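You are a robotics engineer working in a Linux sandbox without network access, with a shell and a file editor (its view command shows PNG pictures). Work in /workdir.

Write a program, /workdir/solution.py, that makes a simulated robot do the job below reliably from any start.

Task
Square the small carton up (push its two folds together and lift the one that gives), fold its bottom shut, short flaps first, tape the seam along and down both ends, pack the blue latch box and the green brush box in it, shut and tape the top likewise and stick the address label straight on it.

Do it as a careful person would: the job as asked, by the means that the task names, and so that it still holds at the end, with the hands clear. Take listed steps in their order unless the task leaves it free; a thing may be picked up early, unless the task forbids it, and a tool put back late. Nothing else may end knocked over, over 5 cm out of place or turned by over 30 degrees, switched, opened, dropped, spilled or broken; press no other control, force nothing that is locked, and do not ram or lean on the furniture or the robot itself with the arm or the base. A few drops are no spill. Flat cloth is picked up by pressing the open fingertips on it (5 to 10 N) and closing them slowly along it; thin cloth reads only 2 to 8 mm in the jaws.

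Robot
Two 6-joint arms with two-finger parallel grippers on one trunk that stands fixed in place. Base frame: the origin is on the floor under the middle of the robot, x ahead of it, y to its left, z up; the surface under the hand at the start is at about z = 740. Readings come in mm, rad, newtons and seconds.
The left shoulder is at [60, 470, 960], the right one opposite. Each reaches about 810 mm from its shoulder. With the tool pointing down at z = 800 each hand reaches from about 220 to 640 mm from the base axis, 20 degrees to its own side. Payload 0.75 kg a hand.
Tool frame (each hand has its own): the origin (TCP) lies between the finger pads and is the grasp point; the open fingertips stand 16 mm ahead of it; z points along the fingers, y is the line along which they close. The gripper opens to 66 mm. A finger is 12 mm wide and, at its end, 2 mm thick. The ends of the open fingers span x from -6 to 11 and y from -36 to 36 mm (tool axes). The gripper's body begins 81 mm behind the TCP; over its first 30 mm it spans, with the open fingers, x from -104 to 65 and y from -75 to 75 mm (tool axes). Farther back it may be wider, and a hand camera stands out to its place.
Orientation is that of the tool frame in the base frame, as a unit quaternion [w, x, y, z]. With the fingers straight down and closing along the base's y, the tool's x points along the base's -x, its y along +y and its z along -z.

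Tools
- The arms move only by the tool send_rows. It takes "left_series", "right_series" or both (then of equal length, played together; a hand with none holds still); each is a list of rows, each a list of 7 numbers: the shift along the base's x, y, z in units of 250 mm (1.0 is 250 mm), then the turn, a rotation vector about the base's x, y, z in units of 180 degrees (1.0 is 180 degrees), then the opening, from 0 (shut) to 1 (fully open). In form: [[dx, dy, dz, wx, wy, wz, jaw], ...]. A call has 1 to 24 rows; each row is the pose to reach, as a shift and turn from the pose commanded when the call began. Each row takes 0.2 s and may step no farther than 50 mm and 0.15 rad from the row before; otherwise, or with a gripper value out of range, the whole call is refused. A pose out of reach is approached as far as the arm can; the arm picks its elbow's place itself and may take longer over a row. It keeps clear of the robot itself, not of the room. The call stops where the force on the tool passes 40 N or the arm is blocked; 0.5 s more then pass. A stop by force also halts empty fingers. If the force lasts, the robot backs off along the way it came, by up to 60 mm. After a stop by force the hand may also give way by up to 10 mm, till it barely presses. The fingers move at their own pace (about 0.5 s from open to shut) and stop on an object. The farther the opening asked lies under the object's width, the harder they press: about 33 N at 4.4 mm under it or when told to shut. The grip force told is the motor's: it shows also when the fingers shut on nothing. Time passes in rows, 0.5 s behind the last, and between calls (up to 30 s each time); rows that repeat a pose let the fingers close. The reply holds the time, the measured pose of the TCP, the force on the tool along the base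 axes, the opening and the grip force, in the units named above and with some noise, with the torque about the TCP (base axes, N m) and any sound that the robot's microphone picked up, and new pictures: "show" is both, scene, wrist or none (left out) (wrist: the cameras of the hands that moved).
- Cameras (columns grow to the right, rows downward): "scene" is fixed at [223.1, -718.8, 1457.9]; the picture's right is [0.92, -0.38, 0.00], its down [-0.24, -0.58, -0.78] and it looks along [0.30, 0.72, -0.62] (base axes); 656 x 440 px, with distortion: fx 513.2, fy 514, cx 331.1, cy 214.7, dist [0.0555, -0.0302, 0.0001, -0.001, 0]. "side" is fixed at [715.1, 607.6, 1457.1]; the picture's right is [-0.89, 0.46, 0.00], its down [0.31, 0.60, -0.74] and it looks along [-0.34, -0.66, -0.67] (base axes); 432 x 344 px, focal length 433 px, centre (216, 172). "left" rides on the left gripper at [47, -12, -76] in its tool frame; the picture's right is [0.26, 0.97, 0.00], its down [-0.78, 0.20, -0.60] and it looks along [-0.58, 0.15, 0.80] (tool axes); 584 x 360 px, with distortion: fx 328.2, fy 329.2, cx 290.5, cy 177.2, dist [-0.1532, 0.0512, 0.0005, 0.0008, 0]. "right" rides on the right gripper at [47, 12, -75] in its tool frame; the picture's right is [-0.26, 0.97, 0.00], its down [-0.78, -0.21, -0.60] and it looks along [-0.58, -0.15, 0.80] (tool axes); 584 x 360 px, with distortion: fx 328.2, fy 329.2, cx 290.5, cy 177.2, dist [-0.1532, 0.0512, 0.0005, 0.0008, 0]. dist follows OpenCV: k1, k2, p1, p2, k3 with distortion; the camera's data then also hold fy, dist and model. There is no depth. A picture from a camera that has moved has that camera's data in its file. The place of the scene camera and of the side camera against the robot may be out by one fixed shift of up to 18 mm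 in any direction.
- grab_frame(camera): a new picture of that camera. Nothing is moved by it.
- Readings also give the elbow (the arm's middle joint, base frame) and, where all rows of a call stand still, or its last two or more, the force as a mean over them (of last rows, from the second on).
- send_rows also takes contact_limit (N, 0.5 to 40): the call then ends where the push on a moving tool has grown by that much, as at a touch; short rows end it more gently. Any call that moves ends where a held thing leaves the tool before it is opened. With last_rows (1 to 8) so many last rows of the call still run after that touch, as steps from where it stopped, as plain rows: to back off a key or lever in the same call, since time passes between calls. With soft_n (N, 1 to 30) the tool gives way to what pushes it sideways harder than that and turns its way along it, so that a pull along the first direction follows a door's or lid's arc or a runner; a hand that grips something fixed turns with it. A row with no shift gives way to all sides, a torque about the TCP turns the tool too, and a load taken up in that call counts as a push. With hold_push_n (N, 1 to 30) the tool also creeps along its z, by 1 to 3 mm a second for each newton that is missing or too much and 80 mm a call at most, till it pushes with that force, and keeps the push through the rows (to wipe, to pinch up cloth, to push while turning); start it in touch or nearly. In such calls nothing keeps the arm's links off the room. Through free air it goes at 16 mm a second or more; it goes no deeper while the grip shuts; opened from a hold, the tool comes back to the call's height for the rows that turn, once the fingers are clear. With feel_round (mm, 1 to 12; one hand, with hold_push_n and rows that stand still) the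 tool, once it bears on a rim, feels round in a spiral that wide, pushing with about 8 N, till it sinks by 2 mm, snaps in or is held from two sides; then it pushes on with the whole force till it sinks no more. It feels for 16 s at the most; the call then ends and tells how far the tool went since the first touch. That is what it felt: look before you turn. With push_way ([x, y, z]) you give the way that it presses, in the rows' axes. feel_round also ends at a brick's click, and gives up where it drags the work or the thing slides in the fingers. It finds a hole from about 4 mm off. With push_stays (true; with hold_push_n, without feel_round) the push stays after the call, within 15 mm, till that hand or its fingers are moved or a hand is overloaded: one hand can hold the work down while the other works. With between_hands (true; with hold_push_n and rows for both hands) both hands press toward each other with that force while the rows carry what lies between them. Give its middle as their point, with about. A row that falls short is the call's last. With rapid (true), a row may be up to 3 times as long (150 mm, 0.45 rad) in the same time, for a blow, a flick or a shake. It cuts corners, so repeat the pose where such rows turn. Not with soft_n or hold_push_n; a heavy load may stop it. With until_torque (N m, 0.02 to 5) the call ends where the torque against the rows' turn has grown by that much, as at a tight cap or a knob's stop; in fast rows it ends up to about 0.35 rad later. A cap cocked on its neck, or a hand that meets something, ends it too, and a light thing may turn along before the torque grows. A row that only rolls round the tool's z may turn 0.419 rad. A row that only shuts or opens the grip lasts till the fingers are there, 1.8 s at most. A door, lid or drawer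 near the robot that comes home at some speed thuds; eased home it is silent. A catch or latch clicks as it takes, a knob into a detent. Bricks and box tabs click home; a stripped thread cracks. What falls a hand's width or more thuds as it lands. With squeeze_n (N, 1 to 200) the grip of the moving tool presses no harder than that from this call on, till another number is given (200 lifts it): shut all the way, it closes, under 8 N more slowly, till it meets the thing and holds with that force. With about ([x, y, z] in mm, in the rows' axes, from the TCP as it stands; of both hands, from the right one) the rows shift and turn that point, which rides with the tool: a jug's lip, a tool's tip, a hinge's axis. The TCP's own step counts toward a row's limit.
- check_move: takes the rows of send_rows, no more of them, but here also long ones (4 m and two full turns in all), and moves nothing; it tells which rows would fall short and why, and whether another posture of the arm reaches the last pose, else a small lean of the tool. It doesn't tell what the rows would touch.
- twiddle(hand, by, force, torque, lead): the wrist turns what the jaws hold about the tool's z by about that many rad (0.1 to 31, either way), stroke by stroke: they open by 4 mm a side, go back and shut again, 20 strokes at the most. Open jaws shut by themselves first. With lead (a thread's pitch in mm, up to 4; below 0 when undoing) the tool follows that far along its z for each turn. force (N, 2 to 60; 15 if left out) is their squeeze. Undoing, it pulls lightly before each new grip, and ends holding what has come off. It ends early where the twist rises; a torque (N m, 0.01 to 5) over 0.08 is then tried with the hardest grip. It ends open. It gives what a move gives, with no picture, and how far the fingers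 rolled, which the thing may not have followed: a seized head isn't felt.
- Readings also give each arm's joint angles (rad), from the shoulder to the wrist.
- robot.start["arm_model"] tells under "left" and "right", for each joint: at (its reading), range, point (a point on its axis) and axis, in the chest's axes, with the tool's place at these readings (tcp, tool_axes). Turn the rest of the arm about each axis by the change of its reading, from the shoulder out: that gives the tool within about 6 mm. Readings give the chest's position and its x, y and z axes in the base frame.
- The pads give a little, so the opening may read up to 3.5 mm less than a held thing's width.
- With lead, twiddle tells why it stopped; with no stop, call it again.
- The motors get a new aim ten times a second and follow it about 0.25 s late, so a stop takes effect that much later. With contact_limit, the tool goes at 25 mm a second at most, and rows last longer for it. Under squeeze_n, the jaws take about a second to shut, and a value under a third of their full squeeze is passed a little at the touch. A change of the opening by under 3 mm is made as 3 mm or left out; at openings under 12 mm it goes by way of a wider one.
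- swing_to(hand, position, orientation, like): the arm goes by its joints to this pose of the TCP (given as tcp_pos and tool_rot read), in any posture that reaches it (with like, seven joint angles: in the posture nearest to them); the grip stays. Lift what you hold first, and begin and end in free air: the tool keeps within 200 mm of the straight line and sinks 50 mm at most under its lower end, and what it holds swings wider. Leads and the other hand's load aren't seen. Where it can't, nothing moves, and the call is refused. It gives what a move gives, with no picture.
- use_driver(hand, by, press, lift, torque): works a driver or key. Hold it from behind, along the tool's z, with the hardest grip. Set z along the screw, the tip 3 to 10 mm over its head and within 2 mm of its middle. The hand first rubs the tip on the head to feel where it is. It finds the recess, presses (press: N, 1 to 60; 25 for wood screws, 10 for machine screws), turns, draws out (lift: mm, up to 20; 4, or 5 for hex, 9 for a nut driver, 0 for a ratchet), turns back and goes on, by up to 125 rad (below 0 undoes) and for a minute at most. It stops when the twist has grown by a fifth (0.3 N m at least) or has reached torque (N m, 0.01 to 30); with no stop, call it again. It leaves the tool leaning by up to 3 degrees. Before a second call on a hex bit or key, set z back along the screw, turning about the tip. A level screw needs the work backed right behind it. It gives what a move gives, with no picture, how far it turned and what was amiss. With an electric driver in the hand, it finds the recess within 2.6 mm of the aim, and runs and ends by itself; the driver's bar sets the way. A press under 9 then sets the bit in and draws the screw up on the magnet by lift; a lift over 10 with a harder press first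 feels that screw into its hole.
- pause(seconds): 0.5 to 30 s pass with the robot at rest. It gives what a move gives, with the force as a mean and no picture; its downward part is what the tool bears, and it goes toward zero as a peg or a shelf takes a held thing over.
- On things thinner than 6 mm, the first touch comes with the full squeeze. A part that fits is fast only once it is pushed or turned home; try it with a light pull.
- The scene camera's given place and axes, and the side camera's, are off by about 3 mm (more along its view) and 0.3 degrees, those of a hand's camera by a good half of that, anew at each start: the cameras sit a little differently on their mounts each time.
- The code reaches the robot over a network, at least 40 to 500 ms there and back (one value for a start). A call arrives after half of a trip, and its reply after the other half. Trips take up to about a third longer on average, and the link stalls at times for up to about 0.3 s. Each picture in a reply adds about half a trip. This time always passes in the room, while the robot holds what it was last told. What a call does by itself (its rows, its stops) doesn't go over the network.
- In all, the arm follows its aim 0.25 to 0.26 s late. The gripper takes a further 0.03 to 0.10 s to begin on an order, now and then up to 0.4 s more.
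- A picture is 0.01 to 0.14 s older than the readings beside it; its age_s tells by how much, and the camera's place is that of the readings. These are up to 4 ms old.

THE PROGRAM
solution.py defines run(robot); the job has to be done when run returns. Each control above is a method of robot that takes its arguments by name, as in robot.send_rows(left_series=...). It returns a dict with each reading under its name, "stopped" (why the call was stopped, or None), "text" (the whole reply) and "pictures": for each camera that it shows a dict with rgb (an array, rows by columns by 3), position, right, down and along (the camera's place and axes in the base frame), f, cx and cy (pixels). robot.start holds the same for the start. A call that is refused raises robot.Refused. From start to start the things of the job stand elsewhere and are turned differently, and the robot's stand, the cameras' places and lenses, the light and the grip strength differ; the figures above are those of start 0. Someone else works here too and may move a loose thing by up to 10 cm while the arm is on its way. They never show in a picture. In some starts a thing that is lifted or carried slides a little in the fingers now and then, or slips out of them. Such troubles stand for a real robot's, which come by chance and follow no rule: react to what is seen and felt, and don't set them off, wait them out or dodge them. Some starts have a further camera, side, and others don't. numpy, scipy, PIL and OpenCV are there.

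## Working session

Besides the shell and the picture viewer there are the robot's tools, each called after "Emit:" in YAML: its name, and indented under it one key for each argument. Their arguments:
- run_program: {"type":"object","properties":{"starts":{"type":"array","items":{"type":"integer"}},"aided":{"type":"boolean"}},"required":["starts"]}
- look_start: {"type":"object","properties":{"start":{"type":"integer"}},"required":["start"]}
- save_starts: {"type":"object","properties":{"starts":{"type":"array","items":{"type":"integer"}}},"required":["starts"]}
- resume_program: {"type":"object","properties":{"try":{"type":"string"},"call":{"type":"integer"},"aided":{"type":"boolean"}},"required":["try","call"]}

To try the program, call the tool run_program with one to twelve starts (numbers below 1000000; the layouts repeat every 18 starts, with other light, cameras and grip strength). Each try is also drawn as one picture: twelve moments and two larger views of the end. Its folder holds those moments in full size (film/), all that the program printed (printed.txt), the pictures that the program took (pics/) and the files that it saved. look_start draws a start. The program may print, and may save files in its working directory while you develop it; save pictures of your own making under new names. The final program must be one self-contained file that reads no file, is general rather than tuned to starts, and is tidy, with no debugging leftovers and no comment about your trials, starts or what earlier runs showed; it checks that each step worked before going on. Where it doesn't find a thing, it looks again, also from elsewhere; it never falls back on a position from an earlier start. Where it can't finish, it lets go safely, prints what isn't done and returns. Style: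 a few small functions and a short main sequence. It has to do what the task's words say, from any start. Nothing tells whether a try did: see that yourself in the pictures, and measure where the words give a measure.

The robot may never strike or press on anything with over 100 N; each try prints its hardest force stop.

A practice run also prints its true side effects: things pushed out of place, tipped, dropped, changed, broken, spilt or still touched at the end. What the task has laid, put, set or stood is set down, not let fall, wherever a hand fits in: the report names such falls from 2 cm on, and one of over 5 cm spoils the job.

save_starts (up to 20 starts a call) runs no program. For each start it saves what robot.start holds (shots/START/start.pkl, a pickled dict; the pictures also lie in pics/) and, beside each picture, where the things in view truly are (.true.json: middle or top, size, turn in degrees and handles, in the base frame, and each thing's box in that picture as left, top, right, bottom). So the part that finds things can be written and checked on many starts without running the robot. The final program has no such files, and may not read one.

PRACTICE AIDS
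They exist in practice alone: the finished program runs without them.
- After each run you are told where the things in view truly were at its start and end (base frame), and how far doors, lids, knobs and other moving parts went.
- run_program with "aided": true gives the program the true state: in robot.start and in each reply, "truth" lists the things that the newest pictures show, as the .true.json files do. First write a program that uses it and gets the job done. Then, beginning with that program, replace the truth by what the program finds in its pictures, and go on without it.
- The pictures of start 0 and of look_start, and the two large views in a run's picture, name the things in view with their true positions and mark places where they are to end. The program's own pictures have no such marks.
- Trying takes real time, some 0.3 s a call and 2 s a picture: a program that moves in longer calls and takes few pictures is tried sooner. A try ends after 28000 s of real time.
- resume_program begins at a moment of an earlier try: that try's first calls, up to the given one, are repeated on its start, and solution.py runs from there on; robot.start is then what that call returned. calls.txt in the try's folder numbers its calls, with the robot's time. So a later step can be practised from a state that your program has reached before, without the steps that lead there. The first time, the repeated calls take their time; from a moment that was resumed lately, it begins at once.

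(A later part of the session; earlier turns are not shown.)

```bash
sub(B,"Kind = collections","CARTON = 'carton'\nKind = collections")
s=open(B).read().replace("Kind('carton'","Kind(CARTON"); open(B,'w').write(s)
D='/workdir/src/d_plan.py'
s=open(D).read()
i=s.index('def around(')
s=s[:i]+'''def around(thing, offsets):
    """A thing at places round its own, the nearest first."""
    return (thing.to(thing.place + d) for d in sorted(offsets, key=lambda d: np.linalg.norm(d * (1, 1, 2))))


def bent(carton, *angles):
    return made(carton.kind, carton.place, angles)


def squaring_poses(carton):
    squared = Thing(carton.centre, carton.heading, angles=[90])
    yield from (('left', stop_pose(carton, out, up), 0) for out, up in ((0, 0), (15, 0), (20, 90)))
    yield from (('right', fold_pose(carton, angle, 12), SPAN) for angle in (2, 45, 90))
    yield 'right', bend_pose(carton, 140), SPAN
    yield from (('right', pinch_pose(squared, *p), SPAN) for p in ((0, 0), (100, 22)))


def closing_poses(carton):
    for hand in HANDS:
        yield from ((hand, splay_pose(carton, hand, *p), 0) for p in ((0, 52), (75, 0)))
        yield from ((hand, crease_pose(carton, hand, *p), SPAN) for p in ((-22, 95), (46, 0), (36, -38)))
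        yield from ((hand, push_pose(carton, hand, *p), 0) for p in ((-68, 95), (0, 55), (100, 50)))
    yield from (('left', pose, SPAN) for pose in (roof_pose(carton), roof_pose(carton, 85), side_pose(carton), hold_pose(carton, 60)))
    yield from (('right', tape_pose(carton, *p), 22) for p in ((-150, -55, 110), (-95, 16, 98), (130, 0, 30), (160, -65, 58)))


def turning_poses(carton):
    for hand in HANDS:
        yield from ((hand, clamp_pose(carton, hand, *p), SPAN)
                    for p in ((844, 0, 30, 45), (955, 0, 10), (955, 90, 0), (955, 180, -10), (816, 180, -35, 50, -10)))


def packing_poses(carton):
    for kind in SEATS:
        yield from (('left', box_pose(seat(carton, kind), up=up), SPAN) for up in (0, 175))
    yield from ((hand, splay_pose(carton, hand, *p), 0) for hand in HANDS for p in ((0, 52), (75, 0)))


def upright(carton):
    return Thing((*carton.centre[:2], ON_BOTTOM), carton.heading, carton.half, UPRIGHT, carton.angles)


def footprint(carton):
    """Points round where a standing carton is worked on and turned."""
    return np.array([vec(*carton.centre[:2], z) + 140 * flat(a) for a in range(0, 360, 10) for z in (760, 810)])


def swept(carton):
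    """Points of a lying carton, flat and bent over."""
    places = grid(range(-215, 261, 25), range(-127, 128, 23))
    return np.array([carton.at(a, c, max(0, -0.85 * (a + LONG / 2))) for a, c in places])


LOOSE = (CARTON, BLUE.name, GREEN.name)


def plan_work(b):
    """Where the carton is best shut and taped, and where packed."""
    def margins(carton, poses, inset):
        yield carton.centre[0] - b.front - inset
        yield b.clearance(footprint(carton), LOOSE)
        yield from (b.room(hand, pose, gap, LOOSE + (GUN.name,)) for hand, pose, gap in poses)

    def closing(carton):
        return margins(carton, itertools.chain(closing_poses(carton), closing_poses(upright(carton)), turning_poses(carton)), 80)

    offsets = grid(range(-90, 91, 10), range(-120, 121, 10), range(-14, 15, 7))
    work, _ = best(around(made(INVERTED, (370, -65, 137), [90]), offsets), closing, 10)
    packing, _ = best(around(upright(work), offsets[offsets[:, 2] == 0]), lambda c: margins(c, packing_poses(c), 70), 8)
    return work, packing


def squaring_margins(b, carton):
    yield carton.at(75)[0] - b.front - 60
    yield b.clearance(swept(carton), LOOSE) - 5
    yield from (b.room(hand, pose, gap, LOOSE) for hand, pose, gap in squaring_poses(carton))


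def plan_squaring(b, carton):
    """The nearest place at which both hands can square the carton up, and the least margin there."""
    offsets = grid(range(-240, 141, 12), range(-120, 241, 12), [0])
    return best(around(carton, offsets), lambda place: squaring_margins(b, place), 15)


def plan_grip(b, box):
    """The box headed to the end toward which the hand leans, and how far it leans."""
    options = [(box.to(box.place + (0, 0, flip)), lean) for lean in (12, 0, -12, 24, -24, 36, -36, 45) for flip in (0, 180)]
    return best(options, lambda o: (b.room('left', box_pose(*o, up), SPAN, [box.kind.name]) for up in (0, 60)), 12)[0]


def parking_margins(b, spot, lean, traffic):
    corners, own = spot.points(5), [CARTON, spot.kind.name]
    yield min(corners[:, 0].min() - b.front, b.edge - corners[:, 1].max()) + 12
    yield b.clearance(corners, own)
    yield spot.distance(traffic)
    yield from (b.room('left', box_pose(spot, *p), SPAN, own) for p in ((12, 0), (12, 120), (lean, 0)))


def plan_parking(b, box, lean, traffic):
    """The nearest place for a box that is out of the way and from which it can be packed."""
    spots = grid(range(b.front + 25, 640, 15), range(-40, b.edge - 20, 15), range(0, 360, 30)) - box.place
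    spots[:, 2] = nearest(spots[:, 2], 0, 360)
    return best(around(box, spots), lambda spot: parking_margins(b, spot, lean, traffic), 25)[0]


def plan_label(b, label):
    """The hand that takes the label, and its pitch."""
    options = [(hand, pitch) for hand in HANDS for pitch in (55, 62, 48)]
    return best(options, lambda o: (b.room(o[0], peel_pose(label, o[1], *p), 46, [LABEL.name, 'feeder']) for p in ((0, 0), (20, 130))), 8)[0]
'''
s=s.replace('''def seat(carton, box):
    return Thing(carton.at(SEATS[box.kind], -13, TABLE + 6 + box.half[2] - carton.centre[2]), carton.heading - 90, box.half)
''','''def seat(carton, kind):
    """A box in its place in the carton."""
    return Thing(carton.at(SEATS[kind], -13, kind.level + 6 - carton.centre[2]), carton.heading - 90, (0, 0, kind.level - TABLE), kind)
''')
s=s.replace('''def lay_pose(''','''def peel_pose(label, pitch, along, up):
    return label_pose(label.at(along + 17 - label.half[0], 0, up), label.heading, pitch)


def lay_pose(''')
open(D,'w').write(s)
E
cat > src/e_job.py <<'E'
# ---------------------------------------------------------------- the boxes

def carry_box(b, kind, place):
    """Takes a box with the left hand and sets it down; place tells where and from how high, given the box and the lean."""
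    arm = b.left
    box = approach(b, 'left', b.found[kind.name], lambda box: box_pose(*plan_grip(b, box), 60))
    box, lean = plan_grip(b, box)
    spot, height = place(box, lean)
    b.move({'left': box_pose(box, lean)}, 12)
    check(abs(b.grip('left', 0) + 1.5 - 2 * box.half[1]) < 4, f'the {kind.name} is not in the fingers')
    b.take_up('left', kind.name)
    try:
        b.shift({'left': 60 * Z}, 15)
        b.travel({'left': box_pose(spot, lean, height)})
        b.move({'left': box_pose(spot, lean, 0.6 * height)})
        b.trim('left')
        b.move({'left': box_pose(spot, lean, 12)}, 15)
        b.move({'left': box_pose(spot, lean, -1)}, 5)
        check(arm.gap > 2 * box.half[1] - 6 and arm.miss[2] < 8, f'the {kind.name} has not got to its place')
    finally:
        note(b, box.to((*arm.pose[0][:2], bearing(arm.pose[1][:, 1]) + 90)))
    b.release('left', (arm.gap + 9) / SPAN)
    b.move({'left': box_pose(spot, lean, height)}, 20, {'left': 1})


def make_room(b):
    """Chooses where to work, and moves the boxes out of the way."""
    b.work, b.packing = plan_work(b)
    carton = b.found[CARTON]
    squaring, _ = plan_squaring(b, carton)
    poses = [*squaring_poses(squaring), *closing_poses(b.work), *closing_poses(upright(b.work)),
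             *turning_poses(b.work), *packing_poses(b.packing)]
    traffic = np.vstack([hull(pose, gap) for _, pose, gap in poses]
                        + [swept(squaring), bounds(carton).points(12), footprint(b.work), footprint(b.packing)])
    traffic = traffic[traffic[:, 2] < 830]
    for kind in sorted(SEATS, key=lambda kind: -b.found[kind.name].centre[1]):
        if min(parking_margins(b, *plan_grip(b, b.found[kind.name]), traffic)) < 12:
            carry_box(b, kind, lambda box, lean: (plan_parking(b, box, lean, traffic), 70))
    b.home('left')


def pack(b, kind):
    """Puts a box into the carton, and looks that it is there."""
    b.home('right')
    carton = b.found[CARTON]
    if carton.distance(b.found[kind.name].centre) > -30:
        carry_box(b, kind, lambda box, lean: (seat(carton, kind), 180))
    box = b.found[kind.name]
    inside, _ = agreement([snap(b, 'left')], kind.colours, solids_of(box) + 6 * Z)
    check(inside > 0.3, f'the {kind.name} is not to be seen in the carton')
    del b.things[kind.name]


# ---------------------------------------------------------------- squaring the carton up

def drag(b):
    """Slides the flat carton under the right fingertips to where both hands can work on it."""
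    for _ in range(4):
        carton = locate(b, ['right'], b.found[CARTON])
        goal, margin = plan_squaring(b, carton)
        if min(squaring_margins(b, carton)) > margin - 9:
            return carton
        R, lag = tilt(bearing(carton.centre - SHOULDER['right']), 0), 9 * unit(goal.centre - carton.centre)
        b.travel({'right': tip(carton.at(75, 0, 50), R)})
        b.move({'right': tip(carton.at(75, 0, 9), R)}, 8, push={'right': -9 * Z})
        b.move({'right': tip(goal.at(75, 0, 9) + lag, R)}, 8)
        b.shift({'right': 40 * Z}, 10, push={'right': 0 * Z})
        note(b, goal)
    raise Failed('the carton does not slide to where the hands can square it up')


def keep_level(b, level):
    for _ in range(3):
        off = level - b.right.where(FOLD_FINGER)[2]
        if abs(off) > 0.7:
            b.shift({'right': 0.9 * off * Z}, 5)


def raise_fold(b, carton, higher):
    """Pushes the two folds together and lifts the one that gives, until the walls stand. False if it does not give."""
    def both(angle, out=0., up=0., left=0.):
        return {'left': stop_pose(carton, out, left), 'right': fold_pose(carton, angle, out, up)}

    def pushing(force, down=4):
        return {'left': force * carton.along - down * Z, 'right': -force * carton.along}

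    start = carton.angles[0] if carton.angles[0] > 8 else 2
    b.travel(both(start, 14, 70, 80), {'left': 0, 'right': 1})
    b.move(both(start, 12, 8, 15))
    b.trim(*HANDS)
    if start == 2:
        b.move(both(0, 12, -BOARD), 5, push={'left': -4 * Z, 'right': -12 * Z})
        level = b.right.where(FOLD_FINGER)[2] + 8.7 + higher
        b.move(both(2, 6, level - TABLE - 8.7), 5, push=pushing(0))
        keep_level(b, level)
        b.shift({h: 6 * SIDE[h] * carton.along for h in HANDS}, 4, push=pushing(8))
        keep_level(b, level)
        b.shift({h: 0 * Z for h in HANDS}, push=pushing(20))
        keep_level(b, level)
        b.move(both(13), 4)
    for angle in range(30, 91, 15):
        if angle > start:
            b.move(both(angle, 0, -4), 8, push=pushing(6))
        if angle == 45 and np.linalg.norm(b.right.where(FOLD_FINGER) - b.left.where()) > 362:
            b.move(both(2, 2, 0), 8, push=pushing(4))
            b.move(both(2, 20, 30, 30), push=pushing(0, 0))
            return False
    return True


def bend_walls(b, carton, start, bend):
    """Takes the walls past square with a finger on the top, so that they spring back to square."""
    b.move({'right': bend_pose(carton, start)}, 8, push={'right': 0 * Z})
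    if b.left.jaw < 0.5:
        b.shift({'left': 40 * Z - 30 * carton.along}, push={'left': 0 * Z})
        note(b, bent(carton, start))
        b.home('left')
    b.move({'right': [bend_pose(carton, angle) for angle in np.linspace(start, bend, 7)[1:]]}, 8)
    b.move({'right': [bend_pose(carton, bend + t * (90 - bend), 7 + 13 * t) for t in (0.1, 0.3, 0.5, 0.75, 1)]}, 6)
    b.shift({'right': 45 * Z})


def square_up(b):
    carton = b.found[CARTON]
    carton = drag(b) if carton.angles[0] < 8 else locate(b, ['right'], carton)
    past = {1: 47, -1: 40}
    for higher in (0, 2, -2, 4, -3.5, 1, 0):
        angle = carton.angles[0]
        if abs(angle - 90) < 3.5:
            return
        way = 1 if angle < 90 else -1
        if angle > 72:
            b.travel({'right': bend_pose(carton, angle, 40)}, {'right': 1})
        elif raise_fold(b, carton, higher):
            angle = 90
        else:
            b.home('left')
            carton = locate(b, ['right'], carton)
            continue
        bend_walls(b, carton, angle, 90 + way * past[way])
        carton = locate(b, ['right'], bent(carton, 90))
        past[way] = np.clip(past[way] + way * (90 - carton.angles[0]), 30, 62)
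    raise Failed('the carton does not stay square')


def stand_up(b):
    """Takes the lying carton by a bottom flap and stands it on its top flaps."""
    carton = b.found[CARTON]
    if carton.kind is LYING:
        b.travel({'right': pinch_pose(carton, 100, 22)}, {'right': 1})
        b.trim('right')
        b.move({'right': [pinch_pose(carton, 30, 22), pinch_pose(carton)]}, 15)
        check(1 < b.grip('right', 0) < 6, 'the flap is not in the fingers')
        b.take_up('right', CARTON)
        lifted = moved(pinch_pose(carton), 50 * Z)
        high = vec(max(380, lifted[0][0] - 40), -160, 1035)
        b.move({'right': [lifted] + [(high, rot(-carton.along, pitch) @ lifted[1]) for pitch in (45, 90)]
                + [hang_pose(b.work, up) for up in (110, 20)]}, 15)
        b.trim('right')
        b.move({'right': hang_pose(b.work, -1)}, 6)
        b.release('right', 0.6)
        note(b, bent(b.work, 90, 0, 0, 0, 0))
        b.shift({'right': 120 * Z})
    locate(b, HANDS, b.found[CARTON])


# ---------------------------------------------------------------- the flaps

def splay(b, place):
    """Pinches both long flaps, carries the carton to a place by them and bends them outward, out of the way."""
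    def both(carton, *way):
        return {h: [splay_pose(carton, h, *p) for p in way] for h in HANDS}

    carton = b.found[CARTON]
    b.travel({h: splay_pose(carton, h, 0, 52) for h in HANDS}, {h: 0.9 for h in HANDS})
    b.trim(*HANDS)
    b.move(both(carton, (0, 0)), 15)
    b.move(both(carton, (0, 0), (0, 0), (0, 0)), jaws={h: 0 for h in HANDS})
    check(all(1 < arm.gap < 6 for arm in b.arm.values()), 'the long flaps are not in the fingers')
    b.move(both(carton, (0, 8)), 12)
    b.move(both(place, (0, 8), (0, 0)), 12)
    note(b, made(carton.kind, place.place, [90, -40, 0, -40, 0]))
    b.move(both(place, *((bend, 0) for bend in (15, 30, 45, 60, 75))), 12)
    b.wait(0.5)
    b.move(both(place, (60, 0), (42, 0)), 12)
    b.move(both(place, (42, 0), (42, 0)), jaws={h: 0.5 for h in HANDS})
    b.move(both(place, (42, 50), (15, 90)))
    carton = locate(b, HANDS, b.found[CARTON])
    check(max(carton.angles[[1, 3]]) < -22, 'the long flaps do not stay out')


def crease(b, place):
    """Slides the carton to a place and creases each short flap by squeezing it against its wall, so that it stays in."""
    def way(hand, points, gap=SPAN):
        return [crease_pose(place, hand, *p, gap) for p in points]

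    carton = b.found[CARTON]
    b.travel({'left': hold_pose(carton, 60)}, {'left': 1})
    b.trim('left')
    b.move({'left': hold_pose(carton)}, 20)
    check(1 < b.grip('left', 0) < 6, 'the short flap is not in the fingers')
    b.move({'left': hold_pose(place)}, 8)
    note(b, carton.to(place.place))
    b.travel({'right': crease_pose(place, 'right', -22, 95)}, {'right': 1})
    for hand in ('right', 'left'):
        if hand == 'left':
            b.grip(hand, 1)
            b.move({hand: [hold_pose(place, 50), crease_pose(place, hand, -22, 95)]})
        b.move({hand: way(hand, [(-22, 55)])}, 20)
        b.move({hand: way(hand, [(0, 55), (25, 48), (42, 28), (46, 0), (42, -25), (36, -38)])}, 10)
        check(b.arm[hand].miss[2] < 15 and b.grip(hand, 17 / SPAN) < 26, 'a short flap does not fold in')
        b.wait(1)
    b.move({h: way(h, [(33, -38)], 60) for h in HANDS}, jaws={h: 60 / SPAN for h in HANDS})
    b.move({h: way(h, [(38, -25), (42, 10), (10, 95)], 60) for h in HANDS}, 15)


def fold_long_flaps(b):
    def both(*way):
        return {h: [push_pose(carton, h, *p) for p in way] for h in HANDS}

    carton = locate(b, HANDS, bent(b.found[CARTON], 90, -40, 92, -40, 92))
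    b.travel({h: moved(push_pose(carton, h, -65, 70), 90 * Z + 30 * SIDE[h] * carton.across) for h in HANDS}, {h: 0 for h in HANDS})
    b.trim(*HANDS)
    b.move(both((-68, 95), (-62, 60)), 20)
    b.move(both(*((bend, 55) for bend in range(-45, 46, 15))), 12)
    b.move(both(*((bend, 50) for bend in (60, 75, 90, 100))), 10)
    b.wait(1)
    b.move(both((60, 50), (35, 55), (10, 120)), 15)
    carton = locate(b, HANDS, bent(carton, 90, 52, 92, 52, 92))
    check(min(carton.angles[[1, 3]]) > 25, 'the long flaps do not fold in')


def shut(b):
    """Folds the short flaps in, then the long ones."""
    work = b.work if b.found[CARTON].kind is INVERTED else upright(b.work)
    crease(b, work)
    fold_long_flaps(b)


# ---------------------------------------------------------------- the tape

def gun_way(gun, carton):
    """From above where the gun lies to beside the carton's end: the roller is dipped, swung round and set upright."""
    start, end = rest_pose(gun, 280), tape_pose(carton, -175, -30, 88)
    dipped, yaw = rot(-gun.across, 45) @ start[1], (carton.heading + 90 - gun.heading) % 360
    over = (end[0] + 30 * Z - start[0]) * (0.7, 0.7, 1)
    return [rest_pose(gun, 170)] + [(start[0] + t * over, rot(Z, t * yaw) @ dipped) for t in (0, .25, .5, .75, 1)] + [end]


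def take_gun(b):
    arm, gun = b.right, approach(b, 'right', b.found[GUN.name], lambda gun: rest_pose(gun, 90))
    b.move({'right': rest_pose(gun, 40)}, 25)
    b.trim('right')
    b.move({'right': rest_pose(gun)}, 10)
    check(17 < b.grip('right', 0) < 27, 'the tape gun is not in the fingers')
    b.take_up('right', GUN.name)
    arm.weight, arm.mass, arm.point = GUN_WEIGHT, (GUN_MASS - GRIP[0]) @ GRIP[1], -GRIP[0] @ GRIP[1]
    b.move({'right': rest_pose(gun, 60)}, 8)
    b.move({'right': gun_way(gun, b.found[CARTON])}, 16)


def put_gun_back(b, carton):
    gun = b.found[GUN.name]
    along = carton.local(b.right.where(b.right.point))[0]
    b.move({'right': [tape_pose(carton, along, 60, 70), tape_pose(carton, -175, 60, 88)]}, 25, push={'right': 0 * Z})
    b.move({'right': gun_way(gun, carton)[-2::-1] + [rest_pose(gun, 40)]}, 20)
    b.trim('right')
    b.right.weight = 0
    b.move({'right': rest_pose(gun)}, 5)
    b.release('right', 1)
    b.move({'right': rest_pose(note(b, gun), 110)}, 20)


def roll(b, carton, way, along=0., down=0., speed=4):
    """Takes the gun's roller through (along, up, pitch), pushing so; gives how far along and up it has got."""
    arm, force = b.right, along * carton.along - down * Z
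    b.move({'right': [tape_pose(carton, *p, force) for p in way]}, speed, push={'right': force})
    p, R = arm.pose
    axle = R @ GRIP[1][2]
    return carton.local(p + turn(GUN_FLEX * (arm.torque @ axle) * axle) @ R @ arm.point)[::2] - (0, TOP)


def hold_down(b, pose, jaw):
    b.move({'left': moved(pose, 15 * Z)}, 10)
    b.move({'left': pose}, 5, {'left': jaw}, {'left': -16 * Z})
    check(abs(b.left.miss[2]) < 7, 'the long flaps do not lie flat')


def start_tape(b, carton):
    """Sticks the tape's end on the right-hand wall, and draws it up and onto the seam."""
    for force in (6, 9, 12):
        roll(b, carton, [(-150, -55, 110)], speed=15)
        b.trim('right')
        roll(b, carton, [(-123, -55, 110)], force)
        b.wait(1)
        b.heard = ''
        roll(b, carton, [(-123, -8, 110)], force)
        if 'rip' in b.heard:
            break
        roll(b, carton, [(-150, -8, 110)])
    check('rip' in b.heard, 'the tape does not stick')
    roll(b, carton, [(-122, 8, 105), (-114, 16, 100), (-95, 16, 98)], 2)
    roll(b, carton, [(-85, 12, 98)], 2, 8)
    roll(b, carton, [(-50, 12, 100)], 2, 8, 5)


def finish_tape(b, carton):
    """Draws the tape along the seam, feels for the edge, goes down the wall and tips the gun until it cuts."""
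    roll(b, carton, [(30, 12, 92)], 0, 8, 10)
    roll(b, carton, [(75, 12, 50)], 0, 7, 10)
    _, top = roll(b, carton, [(100, 12, 30)], 0, 3.5, 6)
    for along in range(108, 150, 6):
        if roll(b, carton, [(along, 12, 30)], 0, 3.5)[1] < top - 9:
            break
    roll(b, carton, [(along + 2, top - 30, 30)], -2, 1)
    along, _ = roll(b, carton, [(along, top - 32, 30)], -7)
    along, up = roll(b, carton, [(along, top - 57, 30)], -7, 0, 5)
    up, b.heard = 2 * (top - 57) - up, ''
    for pitch in (45, 52, 58, 64, 70, 76, 82):
        roll(b, carton, [(along, up, pitch)], -3, 0, 6)
        if 'snap' in b.heard:
            break
    roll(b, carton, [(along + 8, up - 8, pitch)], speed=3)
    roll(b, carton, [(along + 30, up - 5, pitch)], speed=10)
    check('snap' in b.heard, 'the tape is not cut')


def tape(b):
    """Tapes the seam along and down both ends, while the left hand holds the flaps down."""
    b.home('left')
    take_gun(b)
    carton = b.found[CARTON]
    b.travel({'left': roof_pose(carton, 85)}, {'left': 1})
    b.trim('left')
    hold_down(b, roof_pose(carton), 0.5)
    carton = note(b, bent(carton, 90, 90, 90, 90, 90))
    start_tape(b, carton)
    b.shift({'left': 25 * Z}, 10, push={'left': 0 * Z})
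    b.shift({'left': 30 * Z + 50 * carton.along + 40 * carton.across}, 25)
    b.travel({'left': side_pose(carton, 50, 30)}, {'left': 0})
    hold_down(b, side_pose(carton), 0)
    finish_tape(b, carton)
    b.shift({'left': 25 * Z}, 10, push={'left': 0 * Z})
    b.shift({'left': 60 * Z + 130 * carton.across + 30 * carton.along}, 30, {'left': 1})
    put_gun_back(b, carton)
    carton = locate(b, HANDS, carton)
    check(min(carton.angles[[1, 3]]) > 80, 'the tape does not hold the flaps shut')


# ---------------------------------------------------------------- turning the carton over

def turn_over(b):
    """Clamps the carton between two opposite edges, turns it onto its bottom and carries it to where it is packed."""
    def both(*way):
        return {h: [clamp_pose(carton, h, *p) for p in way] for h in HANDS}

    def pressing(force, yaw=0):
        return {h: -SIDE[h] * force * flat(carton.heading - diagonal + yaw) for h in HANDS}

    carton, diagonal = b.found[CARTON], bearing((LONG / 2 + BOARD, WIDE / 2 + BOARD))
    if carton.kind is INVERTED:
        b.travel({h: clamp_pose(carton, h, 940, 0, 45, 60) for h in HANDS}, {h: 1 for h in HANDS})
        b.move(both((844, 0, 30, 45)), 20)
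        b.trim(*HANDS)
        b.move(both((844, 0, 30, 2)), 6, push=pressing(14))
        b.move(both((870, 0, 30, 2)), 8)
        b.move(both((955, 0, 10), (955, 90, 0)), 11)
        b.move(both((955, 180, -10), (835, 180, -35, 2, -10)), 11, push=pressing(14, -10))
        b.move(both((812, 180, -35, 2, -10)), 5)
        b.move(both((814, 180, -35, 12, -10)), 6, push=pressing(0))
        b.move(both((816, 180, -35, 50, -10), (960, 180, -55, 60, -10)))
        carton = made(UPRIGHT, carton.place - (0, 0, 2 * diagonal + 10), [90, 0, 0, 0, 0])
    carton = locate(b, HANDS, carton)
    b.home('left')
    b.travel({'right': carry_pose(carton, 70)}, {'right': 0.8})
    b.move({'right': carry_pose(carton)}, 15)
    check(1 < b.grip('right', 0) < 6, 'the flap is not in the fingers')
    way = [carry_pose(carton.to(place), 12) for place in np.linspace(carton.place, b.packing.place, 4)]
    b.move({'right': way + [carry_pose(b.packing)]}, 15)
    b.grip('right', 0.6)
    b.shift({'right': 70 * Z})
    locate(b, HANDS, carton.to(b.packing.place))


# ---------------------------------------------------------------- the label

def peel_label(b):
    """Pinches the label's free end and peels it off the feeder; gives the hand that has it."""
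    hand, pitch = plan_label(b, b.found[LABEL.name])
    b.home(*HANDS)
    label = approach(b, hand, b.found[LABEL.name], lambda label: peel_pose(label, pitch, -45, 60), 0.7)
    b.move({hand: peel_pose(label, pitch, -30, 0)}, 15)
    b.trim(hand)
    b.move({hand: peel_pose(label, pitch, 0, -3)}, 10)
    b.move({hand: peel_pose(label, pitch, 0, 7)}, 3, {hand: 0.15})
    b.grip(hand, 0)
    b.take_up(hand, LABEL.name)
    b.move({hand: peel_pose(label, pitch, 10, 40)}, 5)
    b.move({hand: peel_pose(label, pitch, 20, 130)}, 8)
    return hand


def stick_label(b):
    """Lays the label lengthwise on a top flap, free end first, and dabs it down with the other hand."""
    def dab(along):
        b.move({other: dab_pose(carton, hand, along, 10)}, 15, push={other: 0 * Z})
        b.move({other: dab_pose(carton, hand, along)}, 4, push={other: -6 * Z})

    carton, hand = b.found[CARTON], peel_label(b)
    other, = set(HANDS) - {hand}
    b.travel({hand: lay_pose(carton, hand, 40, 120)})
    b.move({hand: lay_pose(carton, hand, 25, 65)}, 12)
    b.trim(hand)
    b.move({hand: [lay_pose(carton, hand, *p) for p in ((25, 50), (32, 35), (37, 20), (39, 7))]}, 5)
    b.travel({other: dab_pose(carton, hand, -35, 70)}, {other: 0})
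    for along in (-40, -15):
        dab(along)
        b.shift({other: 10 * Z}, push={other: 0 * Z})
    dab(0)
    b.move({hand: lay_pose(carton, hand, 39, 9)}, 5)
    b.release(hand, 0.15)
    b.move({hand: [lay_pose(carton, hand, 50, 9), lay_pose(carton, hand, 75, 12)]}, 4)
    b.move({hand: lay_pose(carton, hand, 150, 60)}, 20)
    b.home(hand)
    for along in (25, 48):
        b.shift({other: 10 * Z}, push={other: 0 * Z})
        dab(along)
    b.shift({other: 60 * Z}, 15, push={other: 0 * Z})
    b.home(other)


# ---------------------------------------------------------------- the job

def let_go(b):
    """Sets down what the hands hold and takes them clear."""
    for hand, arm in b.arm.items():
        b.release(hand, min(1, (arm.gap + 12) / SPAN))
    b.shift({h: 80 * Z for h in HANDS}, push={h: 0 * Z for h in HANDS})
    b.home(*HANDS)


JOB = (('find the things', survey),
       ('make room', make_room),
       ('square the carton up', square_up),
       ('stand it on its head', stand_up),
       ('open the bottom out', lambda b: splay(b, b.work)),
       ('fold the bottom shut', shut),
       ('tape the bottom', tape),
       ('turn the carton over', turn_over),
       ('open the top out', lambda b: splay(b, b.packing)),
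       ('pack the green box', lambda b: pack(b, GREEN)),
       ('pack the blue box', lambda b: pack(b, BLUE)),
       ('fold the top shut', shut),
       ('tape the top', tape),
       ('stick the label on', stick_label))
E
cat > dev/tools.py <<'E'
import pickle, base64, time, traceback, zlib
np.set_printoptions(precision=1, suppress=True, linewidth=200)
LOG = open('log.txt', 'w'); DRY = False
def log(*a): print(*a, file=LOG, flush=True)
class Rec:
    def __init__(s, robot):
        s._r = robot; s.start = robot.start; s.Refused = robot.Refused; s.f = open('calls.pkl', 'wb'); s.n = 0; s.truth = {t['name']: t for t in robot.start.get('truth', [])}; s.last = robot.start; s.time = 0; s.body = None
        pickle.dump(('start', {}, s.strip(robot.start), None), s.f)
    def strip(s, r): return {k: (v if k != 'pictures' else {c: {a: b for a, b in p.items() if a != 'rgb'} for c, p in v.items()}) for k, v in r.items()}
    def __getattr__(s, n):
        def f(**k):
            r = getattr(s._r, n)(**k); s.n += 1; s.last = r; s.time = r.get('time_s', s.time); b = s.body
            who = [(fr.name, fr.lineno) for fr in traceback.extract_stack(limit=9) if 'solution' in fr.filename]
            pickle.dump((n, k, s.strip(r), dict(n=s.n, who=who, cal={h: (a.offset, a.askew) for h, a in b.arm.items()})), s.f); s.f.flush()
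            s.truth.update({t['name']: t for t in r.get('truth', [])})
            if r.get('stopped'): log('  #%d STOP' % s.n, r['stopped'][11:90])
            for l in r['text'].split('\n'):
                if 'heard' in l and l.replace('rip', '').strip(', ') != 'heard:': log('  #%d' % s.n, l[:60])
            return r
        return f
def cframe(T):
    A, P = [], []
    for n, d, h in (('left', vec(111.75, 0, 0), 46.7), ('right', vec(-111.75, 0, 0), 46.7), ('back', vec(0, 76.75, 0), 50.7), ('front', vec(0, -76.75, 0), 50.7)):
        w = T.get('small carton %s wall' % n if n != 'front' else 'small carton')
        if w: A.append(d); P.append(w['centre'])
        for e, s in (('bottom', -1), ('top', 1)):
            f = T.get('small carton %s %s flap' % (n, e))
            if f: A.append(d + s * h * Z); P.append(f['pivot'])
    A, P = np.array(A), np.array(P, float)
    R = Rotation.align_vectors(P - P.mean(0), A - A.mean(0))[0].as_matrix()
    return P.mean(0) - R @ A.mean(0), R
def state(r):
    T = {t['name']: t for t in r.get('truth', [])}
    if not T or DRY: return ''
    f = lambda n: ('%d' % round(T['small carton ' + n]['now'])) if 'small carton ' + n in T else '?'
    w = f('left wall') if f('left wall') != '?' else f('right wall')
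    s = 'w%s' % w + ''.join(' %s[%s]' % (e[0], ' '.join(f('%s %s flap' % (k, e)) for k in ('left', 'right', 'front', 'back'))) for e in ('bottom', 'top'))
    try:
        if w != '?' and abs(int(w) - 90) > 20: t = T['small carton']; return s + ' C(%d %d %d) h%d' % (*t['centre'], t['yaw'])
        c, R = cframe(T); return s + ' c(%.0f %.0f %.0f) h%.0f z%s' % (*c, math.degrees(math.atan2(R[1, 0], R[0, 0])) % 180, ('%+d' % round(R[2, 2]) if abs(R[2, 2]) > .9995 else R[2].round(2).tolist()))
    except Exception: return s
def iv(v): return '(' + ' '.join('%d' % round(x) for x in v) + ')'
def caller(depth=3):
    st = [fr for fr in traceback.extract_stack(limit=12)[:-2] if 'solution' in fr.filename and fr.name not in ('shift', 'f', 'g', 'home', 'travel', 'trim', 'move', 'release')]
    return '%s:%d' % (st[-1].name, st[-1].lineno)
def spy():
    def wrap(name):
        old = getattr(Body, name)
        def g(b, *a, **k):
            r = old(b, *a, **k); hands = [a[0]] if name == 'grip' else list(a[0]) if name in ('move', 'travel') else []
            log('#%d %ds %s %s' % (b.robot.n, b.robot.time, name[0], caller()), *['%s%s e%s F%s g%.0f' % (h[0].upper(), iv(b.arm[h].where()), iv(b.arm[h].miss), iv(b.arm[h].force), b.arm[h].gap) for h in hands], state(b.robot.last))
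            return r
        setattr(Body, name, g)
    for n in ('move', 'travel', 'grip'): wrap(n)
    G = globals(); old_match = G['match']
    def g(views, guess):
        thing, seen = old_match(views, guess); T = B0.robot.truth; k = thing.kind
        t = T.get({'blue box': 'blue latch box', 'green box': 'green brush box', 'label': 'address label', 'tape gun': 'yellow tape gun', 'leaflet': 'carton leaflet'}.get(k.name))
        log('   SEE', k.name, 'guess', iv(guess.place), '->', thing.place, thing.angles if len(thing.angles) else '', seen, '%.2f %d' % agreement(views, k.colours, solids_of(thing)), t and ('true', t['centre'], t['yaw'], t.get('tilt')) or state(B0.robot.last))
        return thing, seen
    if not DRY: G['match'] = g
def pack_thing(t): return dict(centre=t.centre, heading=t.heading, half=t.half, kind=t.kind and [n for n in KINDS if globals()[n] is t.kind][0], angles=t.angles)
def unpack_thing(d): return Thing(**dict(d, kind=d['kind'] and globals()[d['kind']]))
KINDS = 'BLUE GREEN LABEL GUN LEAFLET LYING INVERTED UPRIGHT'.split()
def mark(b, name, step):
    st = dict(n=b.robot.n, step=step, truth=b.robot.truth, arms={h: dict(a.__dict__) for h, a in b.arm.items()}, things={k: pack_thing(t) for k, t in b.things.items()}, found={k: pack_thing(t) for k, t in b.found.items()},
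              other={k: v for k, v in b.__dict__.items() if k in ('front', 'edge')}, places={k: pack_thing(v) for k, v in b.__dict__.items() if k in ('work', 'packing')})
    pickle.dump(st, open('mark_%s.pkl' % name, 'wb')); log('== mark', name, 'call', b.robot.n, JOB[step][0] if step < len(JOB) else 'end')
def begin(robot):
    global B0
    spy(); rec = Rec(robot)
    if not RESUME: b = B0 = rec.body = Body(rec); return b, 0
    p = robot.start['left_tcp_pos'] + robot.start['right_tcp_pos'] if isinstance(robot.start['left_tcp_pos'], list) else np.r_[robot.start['left_tcp_pos'], robot.start['right_tcp_pos']]
    sts = pickle.loads(zlib.decompress(base64.b64decode(RESUME)))
    st = min(sts, key=lambda s: np.abs(np.r_[s['arms']['left']['reading'][0], s['arms']['right']['reading'][0]] - p).sum())
    b = B0 = rec.body = Body.__new__(Body); b.robot, b.heard, b.arm = rec, '', {}
    for h in HANDS: b.arm[h] = Arm.__new__(Arm); b.arm[h].__dict__.update(st['arms'][h]); setattr(b, h, b.arm[h])
    b.things, b.found = ({k: unpack_thing(d) for k, d in st[n].items()} for n in ('things', 'found'))
    b.__dict__.update(st['other']); b.__dict__.update({k: unpack_thing(d) for k, d in st['places'].items()}); rec.n = st['n']; rec.truth = {**st['truth'], **rec.truth}
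    return b, st['step']
def run(robot):
    b, first = begin(robot)
    try:
        for i in range(first, min(LAST + 1, len(JOB))):
            if i > first: b.wait(.5); mark(b, str(i), i)
            if DRY: robot.tag = str(i)
            for b.tries in range(TRIES):
                try: JOB[i][1](b); break
                except Failed as e:
                    log('FAILED', JOB[i][0], ':', e)
                    if not DRY: b.robot.grab_frame(camera='scene')
                    if b.tries == TRIES - 1: return
                    let_go(b)
            if i == 0: log('cal', *[np.degrees(a.offset) for a in b.arm.values()], b.front, b.edge)
            if i == 1: log('plan', b.work.place, b.packing.place)
            if not DRY: b.robot.grab_frame(camera='scene')
        b.wait(.5); mark(b, str(i + 1), i + 1); log('DONE')
    except Exception:
        log(traceback.format_exc())
        if DRY: raise
E
cat > dev/mk.py <<'E'
# usage: mk.py LAST TRIES [run:start:mark ...]      builds the practice program;   mk.py final   builds the real one
import sys, glob, base64, pickle, os, py_compile, zlib
parts = sorted(glob.glob('/workdir/src/[a-e]_*.py'))
if sys.argv[1] == 'final': out = '\n\n'.join(open(f).read() for f in parts + ['/workdir/src/f_run.py'])
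else:
    out = '\n\n'.join(open(f).read() for f in parts + ['/workdir/dev/tools.py'] + ([os.environ['X']] if os.environ.get('X') else [])); sts = []
    for a in sys.argv[3:]:
        r, s, m = a.split(':'); d = '/workdir/runs/%03d_start%s' % (int(r), s); sts.append(pickle.load(open(d + '/mark_%s.pkl' % m, 'rb'))); print('resume', d.split('/')[-1], 'call', sts[-1]['n'])
    out += 'LAST, TRIES = %s, %s\nRESUME = %r\n' % (sys.argv[1], sys.argv[2], base64.b64encode(zlib.compress(pickle.dumps(sts))).decode() if sts else None)
open('/workdir/solution.py', 'w').write(out); py_compile.compile('/workdir/solution.py', doraise=True)
E
python3 - <<'E'
s=open('/workdir/dev/scene.py').read()
i=s.index('def scene'); j=s.index('def draw')
s=s[:i]+'''def scene(S,b,n):
    L=truths(n); b.front,b.edge=EDGE.get(n,(245,420)); g=lambda k:np.r_[L[k]['centre'][:2],L[k]['yaw']]; N=lambda *a:S.note(b,S.made(*a))
    N(S.LYING,g('small carton'),[2])
    for k,name in((S.BLUE,'blue latch box'),(S.GREEN,'green brush box'),(S.LABEL,'address label')): N(k,g(name)+(0,0,90))
    x=g('yellow tape gun') if 'yellow tape gun' in L else np.array([470,-510,10.]); N(S.GUN,np.r_[S.placed(S.vec(141.5,-50.5,0),*x)[:2],x[2]])
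    N(S.LEAFLET,g('carton leaflet') if 'carton leaflet' in L else np.array([820 if n==4 else 760,-200,-90.]))
'''+s[j:]
open('/workdir/dev/scene.py','w').write(s)
s=open('/workdir/dev/fake.py').read()
i=s.index("if __name__")
s=s[:i]+'''from scene import scene
S.check = lambda *a: None; S.snap = lambda b, h: None; S.match = S.recognise = lambda v, g: (g, True); S.agreement = lambda *a: (1, 999)
Fake.heard = 'heard: rip, snap'
_reply = Fake.reply
Fake.reply = lambda s: dict(_reply(s), text='heard: rip' + (', snap' if s.n % 3 == 0 else ''))
def extra(s, P, ser):
    b = S.B0
    for h in ser:
        pose = S.forward(h, s.q[h] + S.droop(h, s.q[h])); L = pose[0] + b.arm[h].load @ pose[1].T; pts = np.vstack([P[h], L])
        for k, t in b.things.items():
            if k in ('carton', 'plinth', 'label'): continue
            s.warn(h[0] + ' ' + k, 5 - t.distance(pts if k not in ('blue box', 'green box', 'tape gun') or s.tag not in {'blue box': ('1', '10'), 'green box': ('1', '9'), 'tape gun': ('6', '12')}[k] else np.vstack([P[h][16:], L])))
if __name__ == '__main__':
    spy = S.spy
    for n in map(int, sys.argv[1].split(',')):
        f = Fake(n, verbose=len(sys.argv) > 2); f.extra = extra
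        S.JOB = (('find', lambda b: (scene(S, b, n), b.home(*S.HANDS))),) + S.JOB[1:]; S.RESUME = None
        S.run(f); S.spy = lambda: None; b = S.B0
        print(n, '%d s, %d calls' % (f.t, f.n), 'W', b.work.place, 'P', b.packing.place[:2], ' '.join('%s=%d' % kv for kv in f.W.items()))
'''
open('/workdir/dev/fake.py','w').write(s)
E
python3 dev/mk.py 13 1 && time python3 dev/fake.py 13
```

```text
13 902 s, 333 calls W [370. -65. 137.] P [320. -15.] 2:r tape gun=8 6:r tape gun=8 8:rjump=2 10:lreach=4 12:r tape gun=8 13:l feeder=2
real	0m16.534s
user	0m15.879s
sys	0m0.318s
```

```bash
cd /workdir && (mkdir -p tmp && timeout 550 python3 dev/fake.py 0,1,2,3,4,5,6,7,8 > tmp/d1.txt 2>&1 & timeout 550 python3 dev/fake.py 9,10,11,12,14,15,16,17 > tmp/d2.txt 2>&1; wait; cat tmp/d1.txt tmp/d2.txt | sed 's/ \(6\|12\):r tape gun=8//g')
```

```text
0 926 s, 346 calls W [370. -65. 137.] P [320. -15.] 3:rplinth=8 8:rjump=2 10:lreach=4 13:l feeder=2
1 909 s, 339 calls W [370. -85. 137.] P [320. -25.] 2:lq2=0 3:rplinth=5 6:rsing=5 6:rjump=37 6:rq6=1 8:l feeder=4 8:rjump=1 10:lreach=3 12:rsing=5 12:rjump=37 12:rq6=1 13:l feeder=1
2 949 s, 353 calls W [ 370. -115.  137.] P [320. -15.] 2:ltable=0 3:rplinth=8 6:r tape gun=11 6:rtable=1 8:rjump=2 9:lplinth=2 10:lreach=4 11:lreach=1 12:r tape gun=11 12:rtable=1 13:r feeder=7 13:lreach=4 13:lq2=0
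3 901 s, 333 calls W [370. -85. 137.] P [320. -25.] 2:r tape gun=1 3:rplinth=1 6:r leaflet 2=29 6:r leaflet 1=7 8:l feeder=14 8:rjump=1 10:lreach=4 11:lreach=1 12:r leaflet 1=19 12:r leaflet 2=25 12:r leaflet 0=6 13:l feeder=1
4 940 s, 350 calls W [380. -65. 137.] P [380.  25.] 2:l feeder=8 3:rplinth=5 6:r tape gun=10 9:lq6=22 9:lsing=35 9:lq4=18 10:lreach=4 12:r tape gun=10 13:l feeder=3
5 877 s, 328 calls W [370. -65. 137.] P [320. -15.] 3:rplinth=4 6:rsing=1 6:rjump=2 6:r tape gun=9 8:rjump=2 10:lreach=4 12:rsing=1 12:rjump=2 12:r tape gun=9 13:l feeder=3
6 929 s, 342 calls W [370. -65. 137.] P [330.  -5.] 3:rplinth=2 8:rjump=2 10:lreach=1 13:l feeder=3
7 940 s, 347 calls W [ 310. -145.  151.] P [300. -55.] 2:r tape gun=11 2:l feeder=5 3:rplinth=14 5:lreach=4 7:ljump=28 7:lsing=41 7:lplinth=6 7:lq4=1 7:lq6=1 9:lreach=4 10:lreach=4 11:lreach=4 11:lplinth=11 12:r tape gun=9 12:lplinth=19 13:l feeder=2 13:lplinth=20
8 912 s, 336 calls W [370. -65. 137.] P [330.  -5.] 8:rjump=2 10:lreach=1 13:l feeder=4
9 936 s, 348 calls W [370. -65. 137.] P [330.  -5.] 2:l feeder=0 6:rsing=3 6:rjump=16 6:rq6=1 8:rjump=2 10:lreach=1 12:rsing=3 12:r tape gun=9 12:rjump=16 12:rq6=1 13:l feeder=4
10 932 s, 344 calls W [370. -95. 137.] P [320. -15.] 2:l feeder=7 3:rplinth=2 6:r tape gun=10 8:rjump=2 9:lplinth=2 10:lreach=4 12:r tape gun=11 13:l feeder=3
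11 877 s, 327 calls W [370. -65. 137.] P [330.  -5.] 2:r tape gun=8 3:rplinth=1 8:rjump=2 10:lreach=1 13:l feeder=3
12 895 s, 330 calls W [360. -65. 137.] P [330.  -5.] 3:rplinth=9 6:rreach=1 8:rjump=2 9:l blue box=8 10:lreach=1 13:l feeder=4
14 944 s, 345 calls W [370. -65. 137.] P [330.  -5.] 2:lsing=1 3:rplinth=2 6:r tape gun=9 8:rjump=2 10:lreach=1 12:r tape gun=10 13:l feeder=4
15 873 s, 321 calls W [370. -65. 137.] P [330.  -5.] 8:rjump=2 13:l feeder=2
16 876 s, 324 calls W [360. -65. 137.] P [330.  -5.] 3:rplinth=8 6:r tape gun=9 6:rreach=1 8:rjump=2 10:lreach=1 12:r tape gun=9 13:l feeder=3
17 882 s, 327 calls W [380. -75. 137.] P [370.  25.] 3:rplinth=2 6:r tape gun=9 12:r tape gun=9 13:l feeder=4
```

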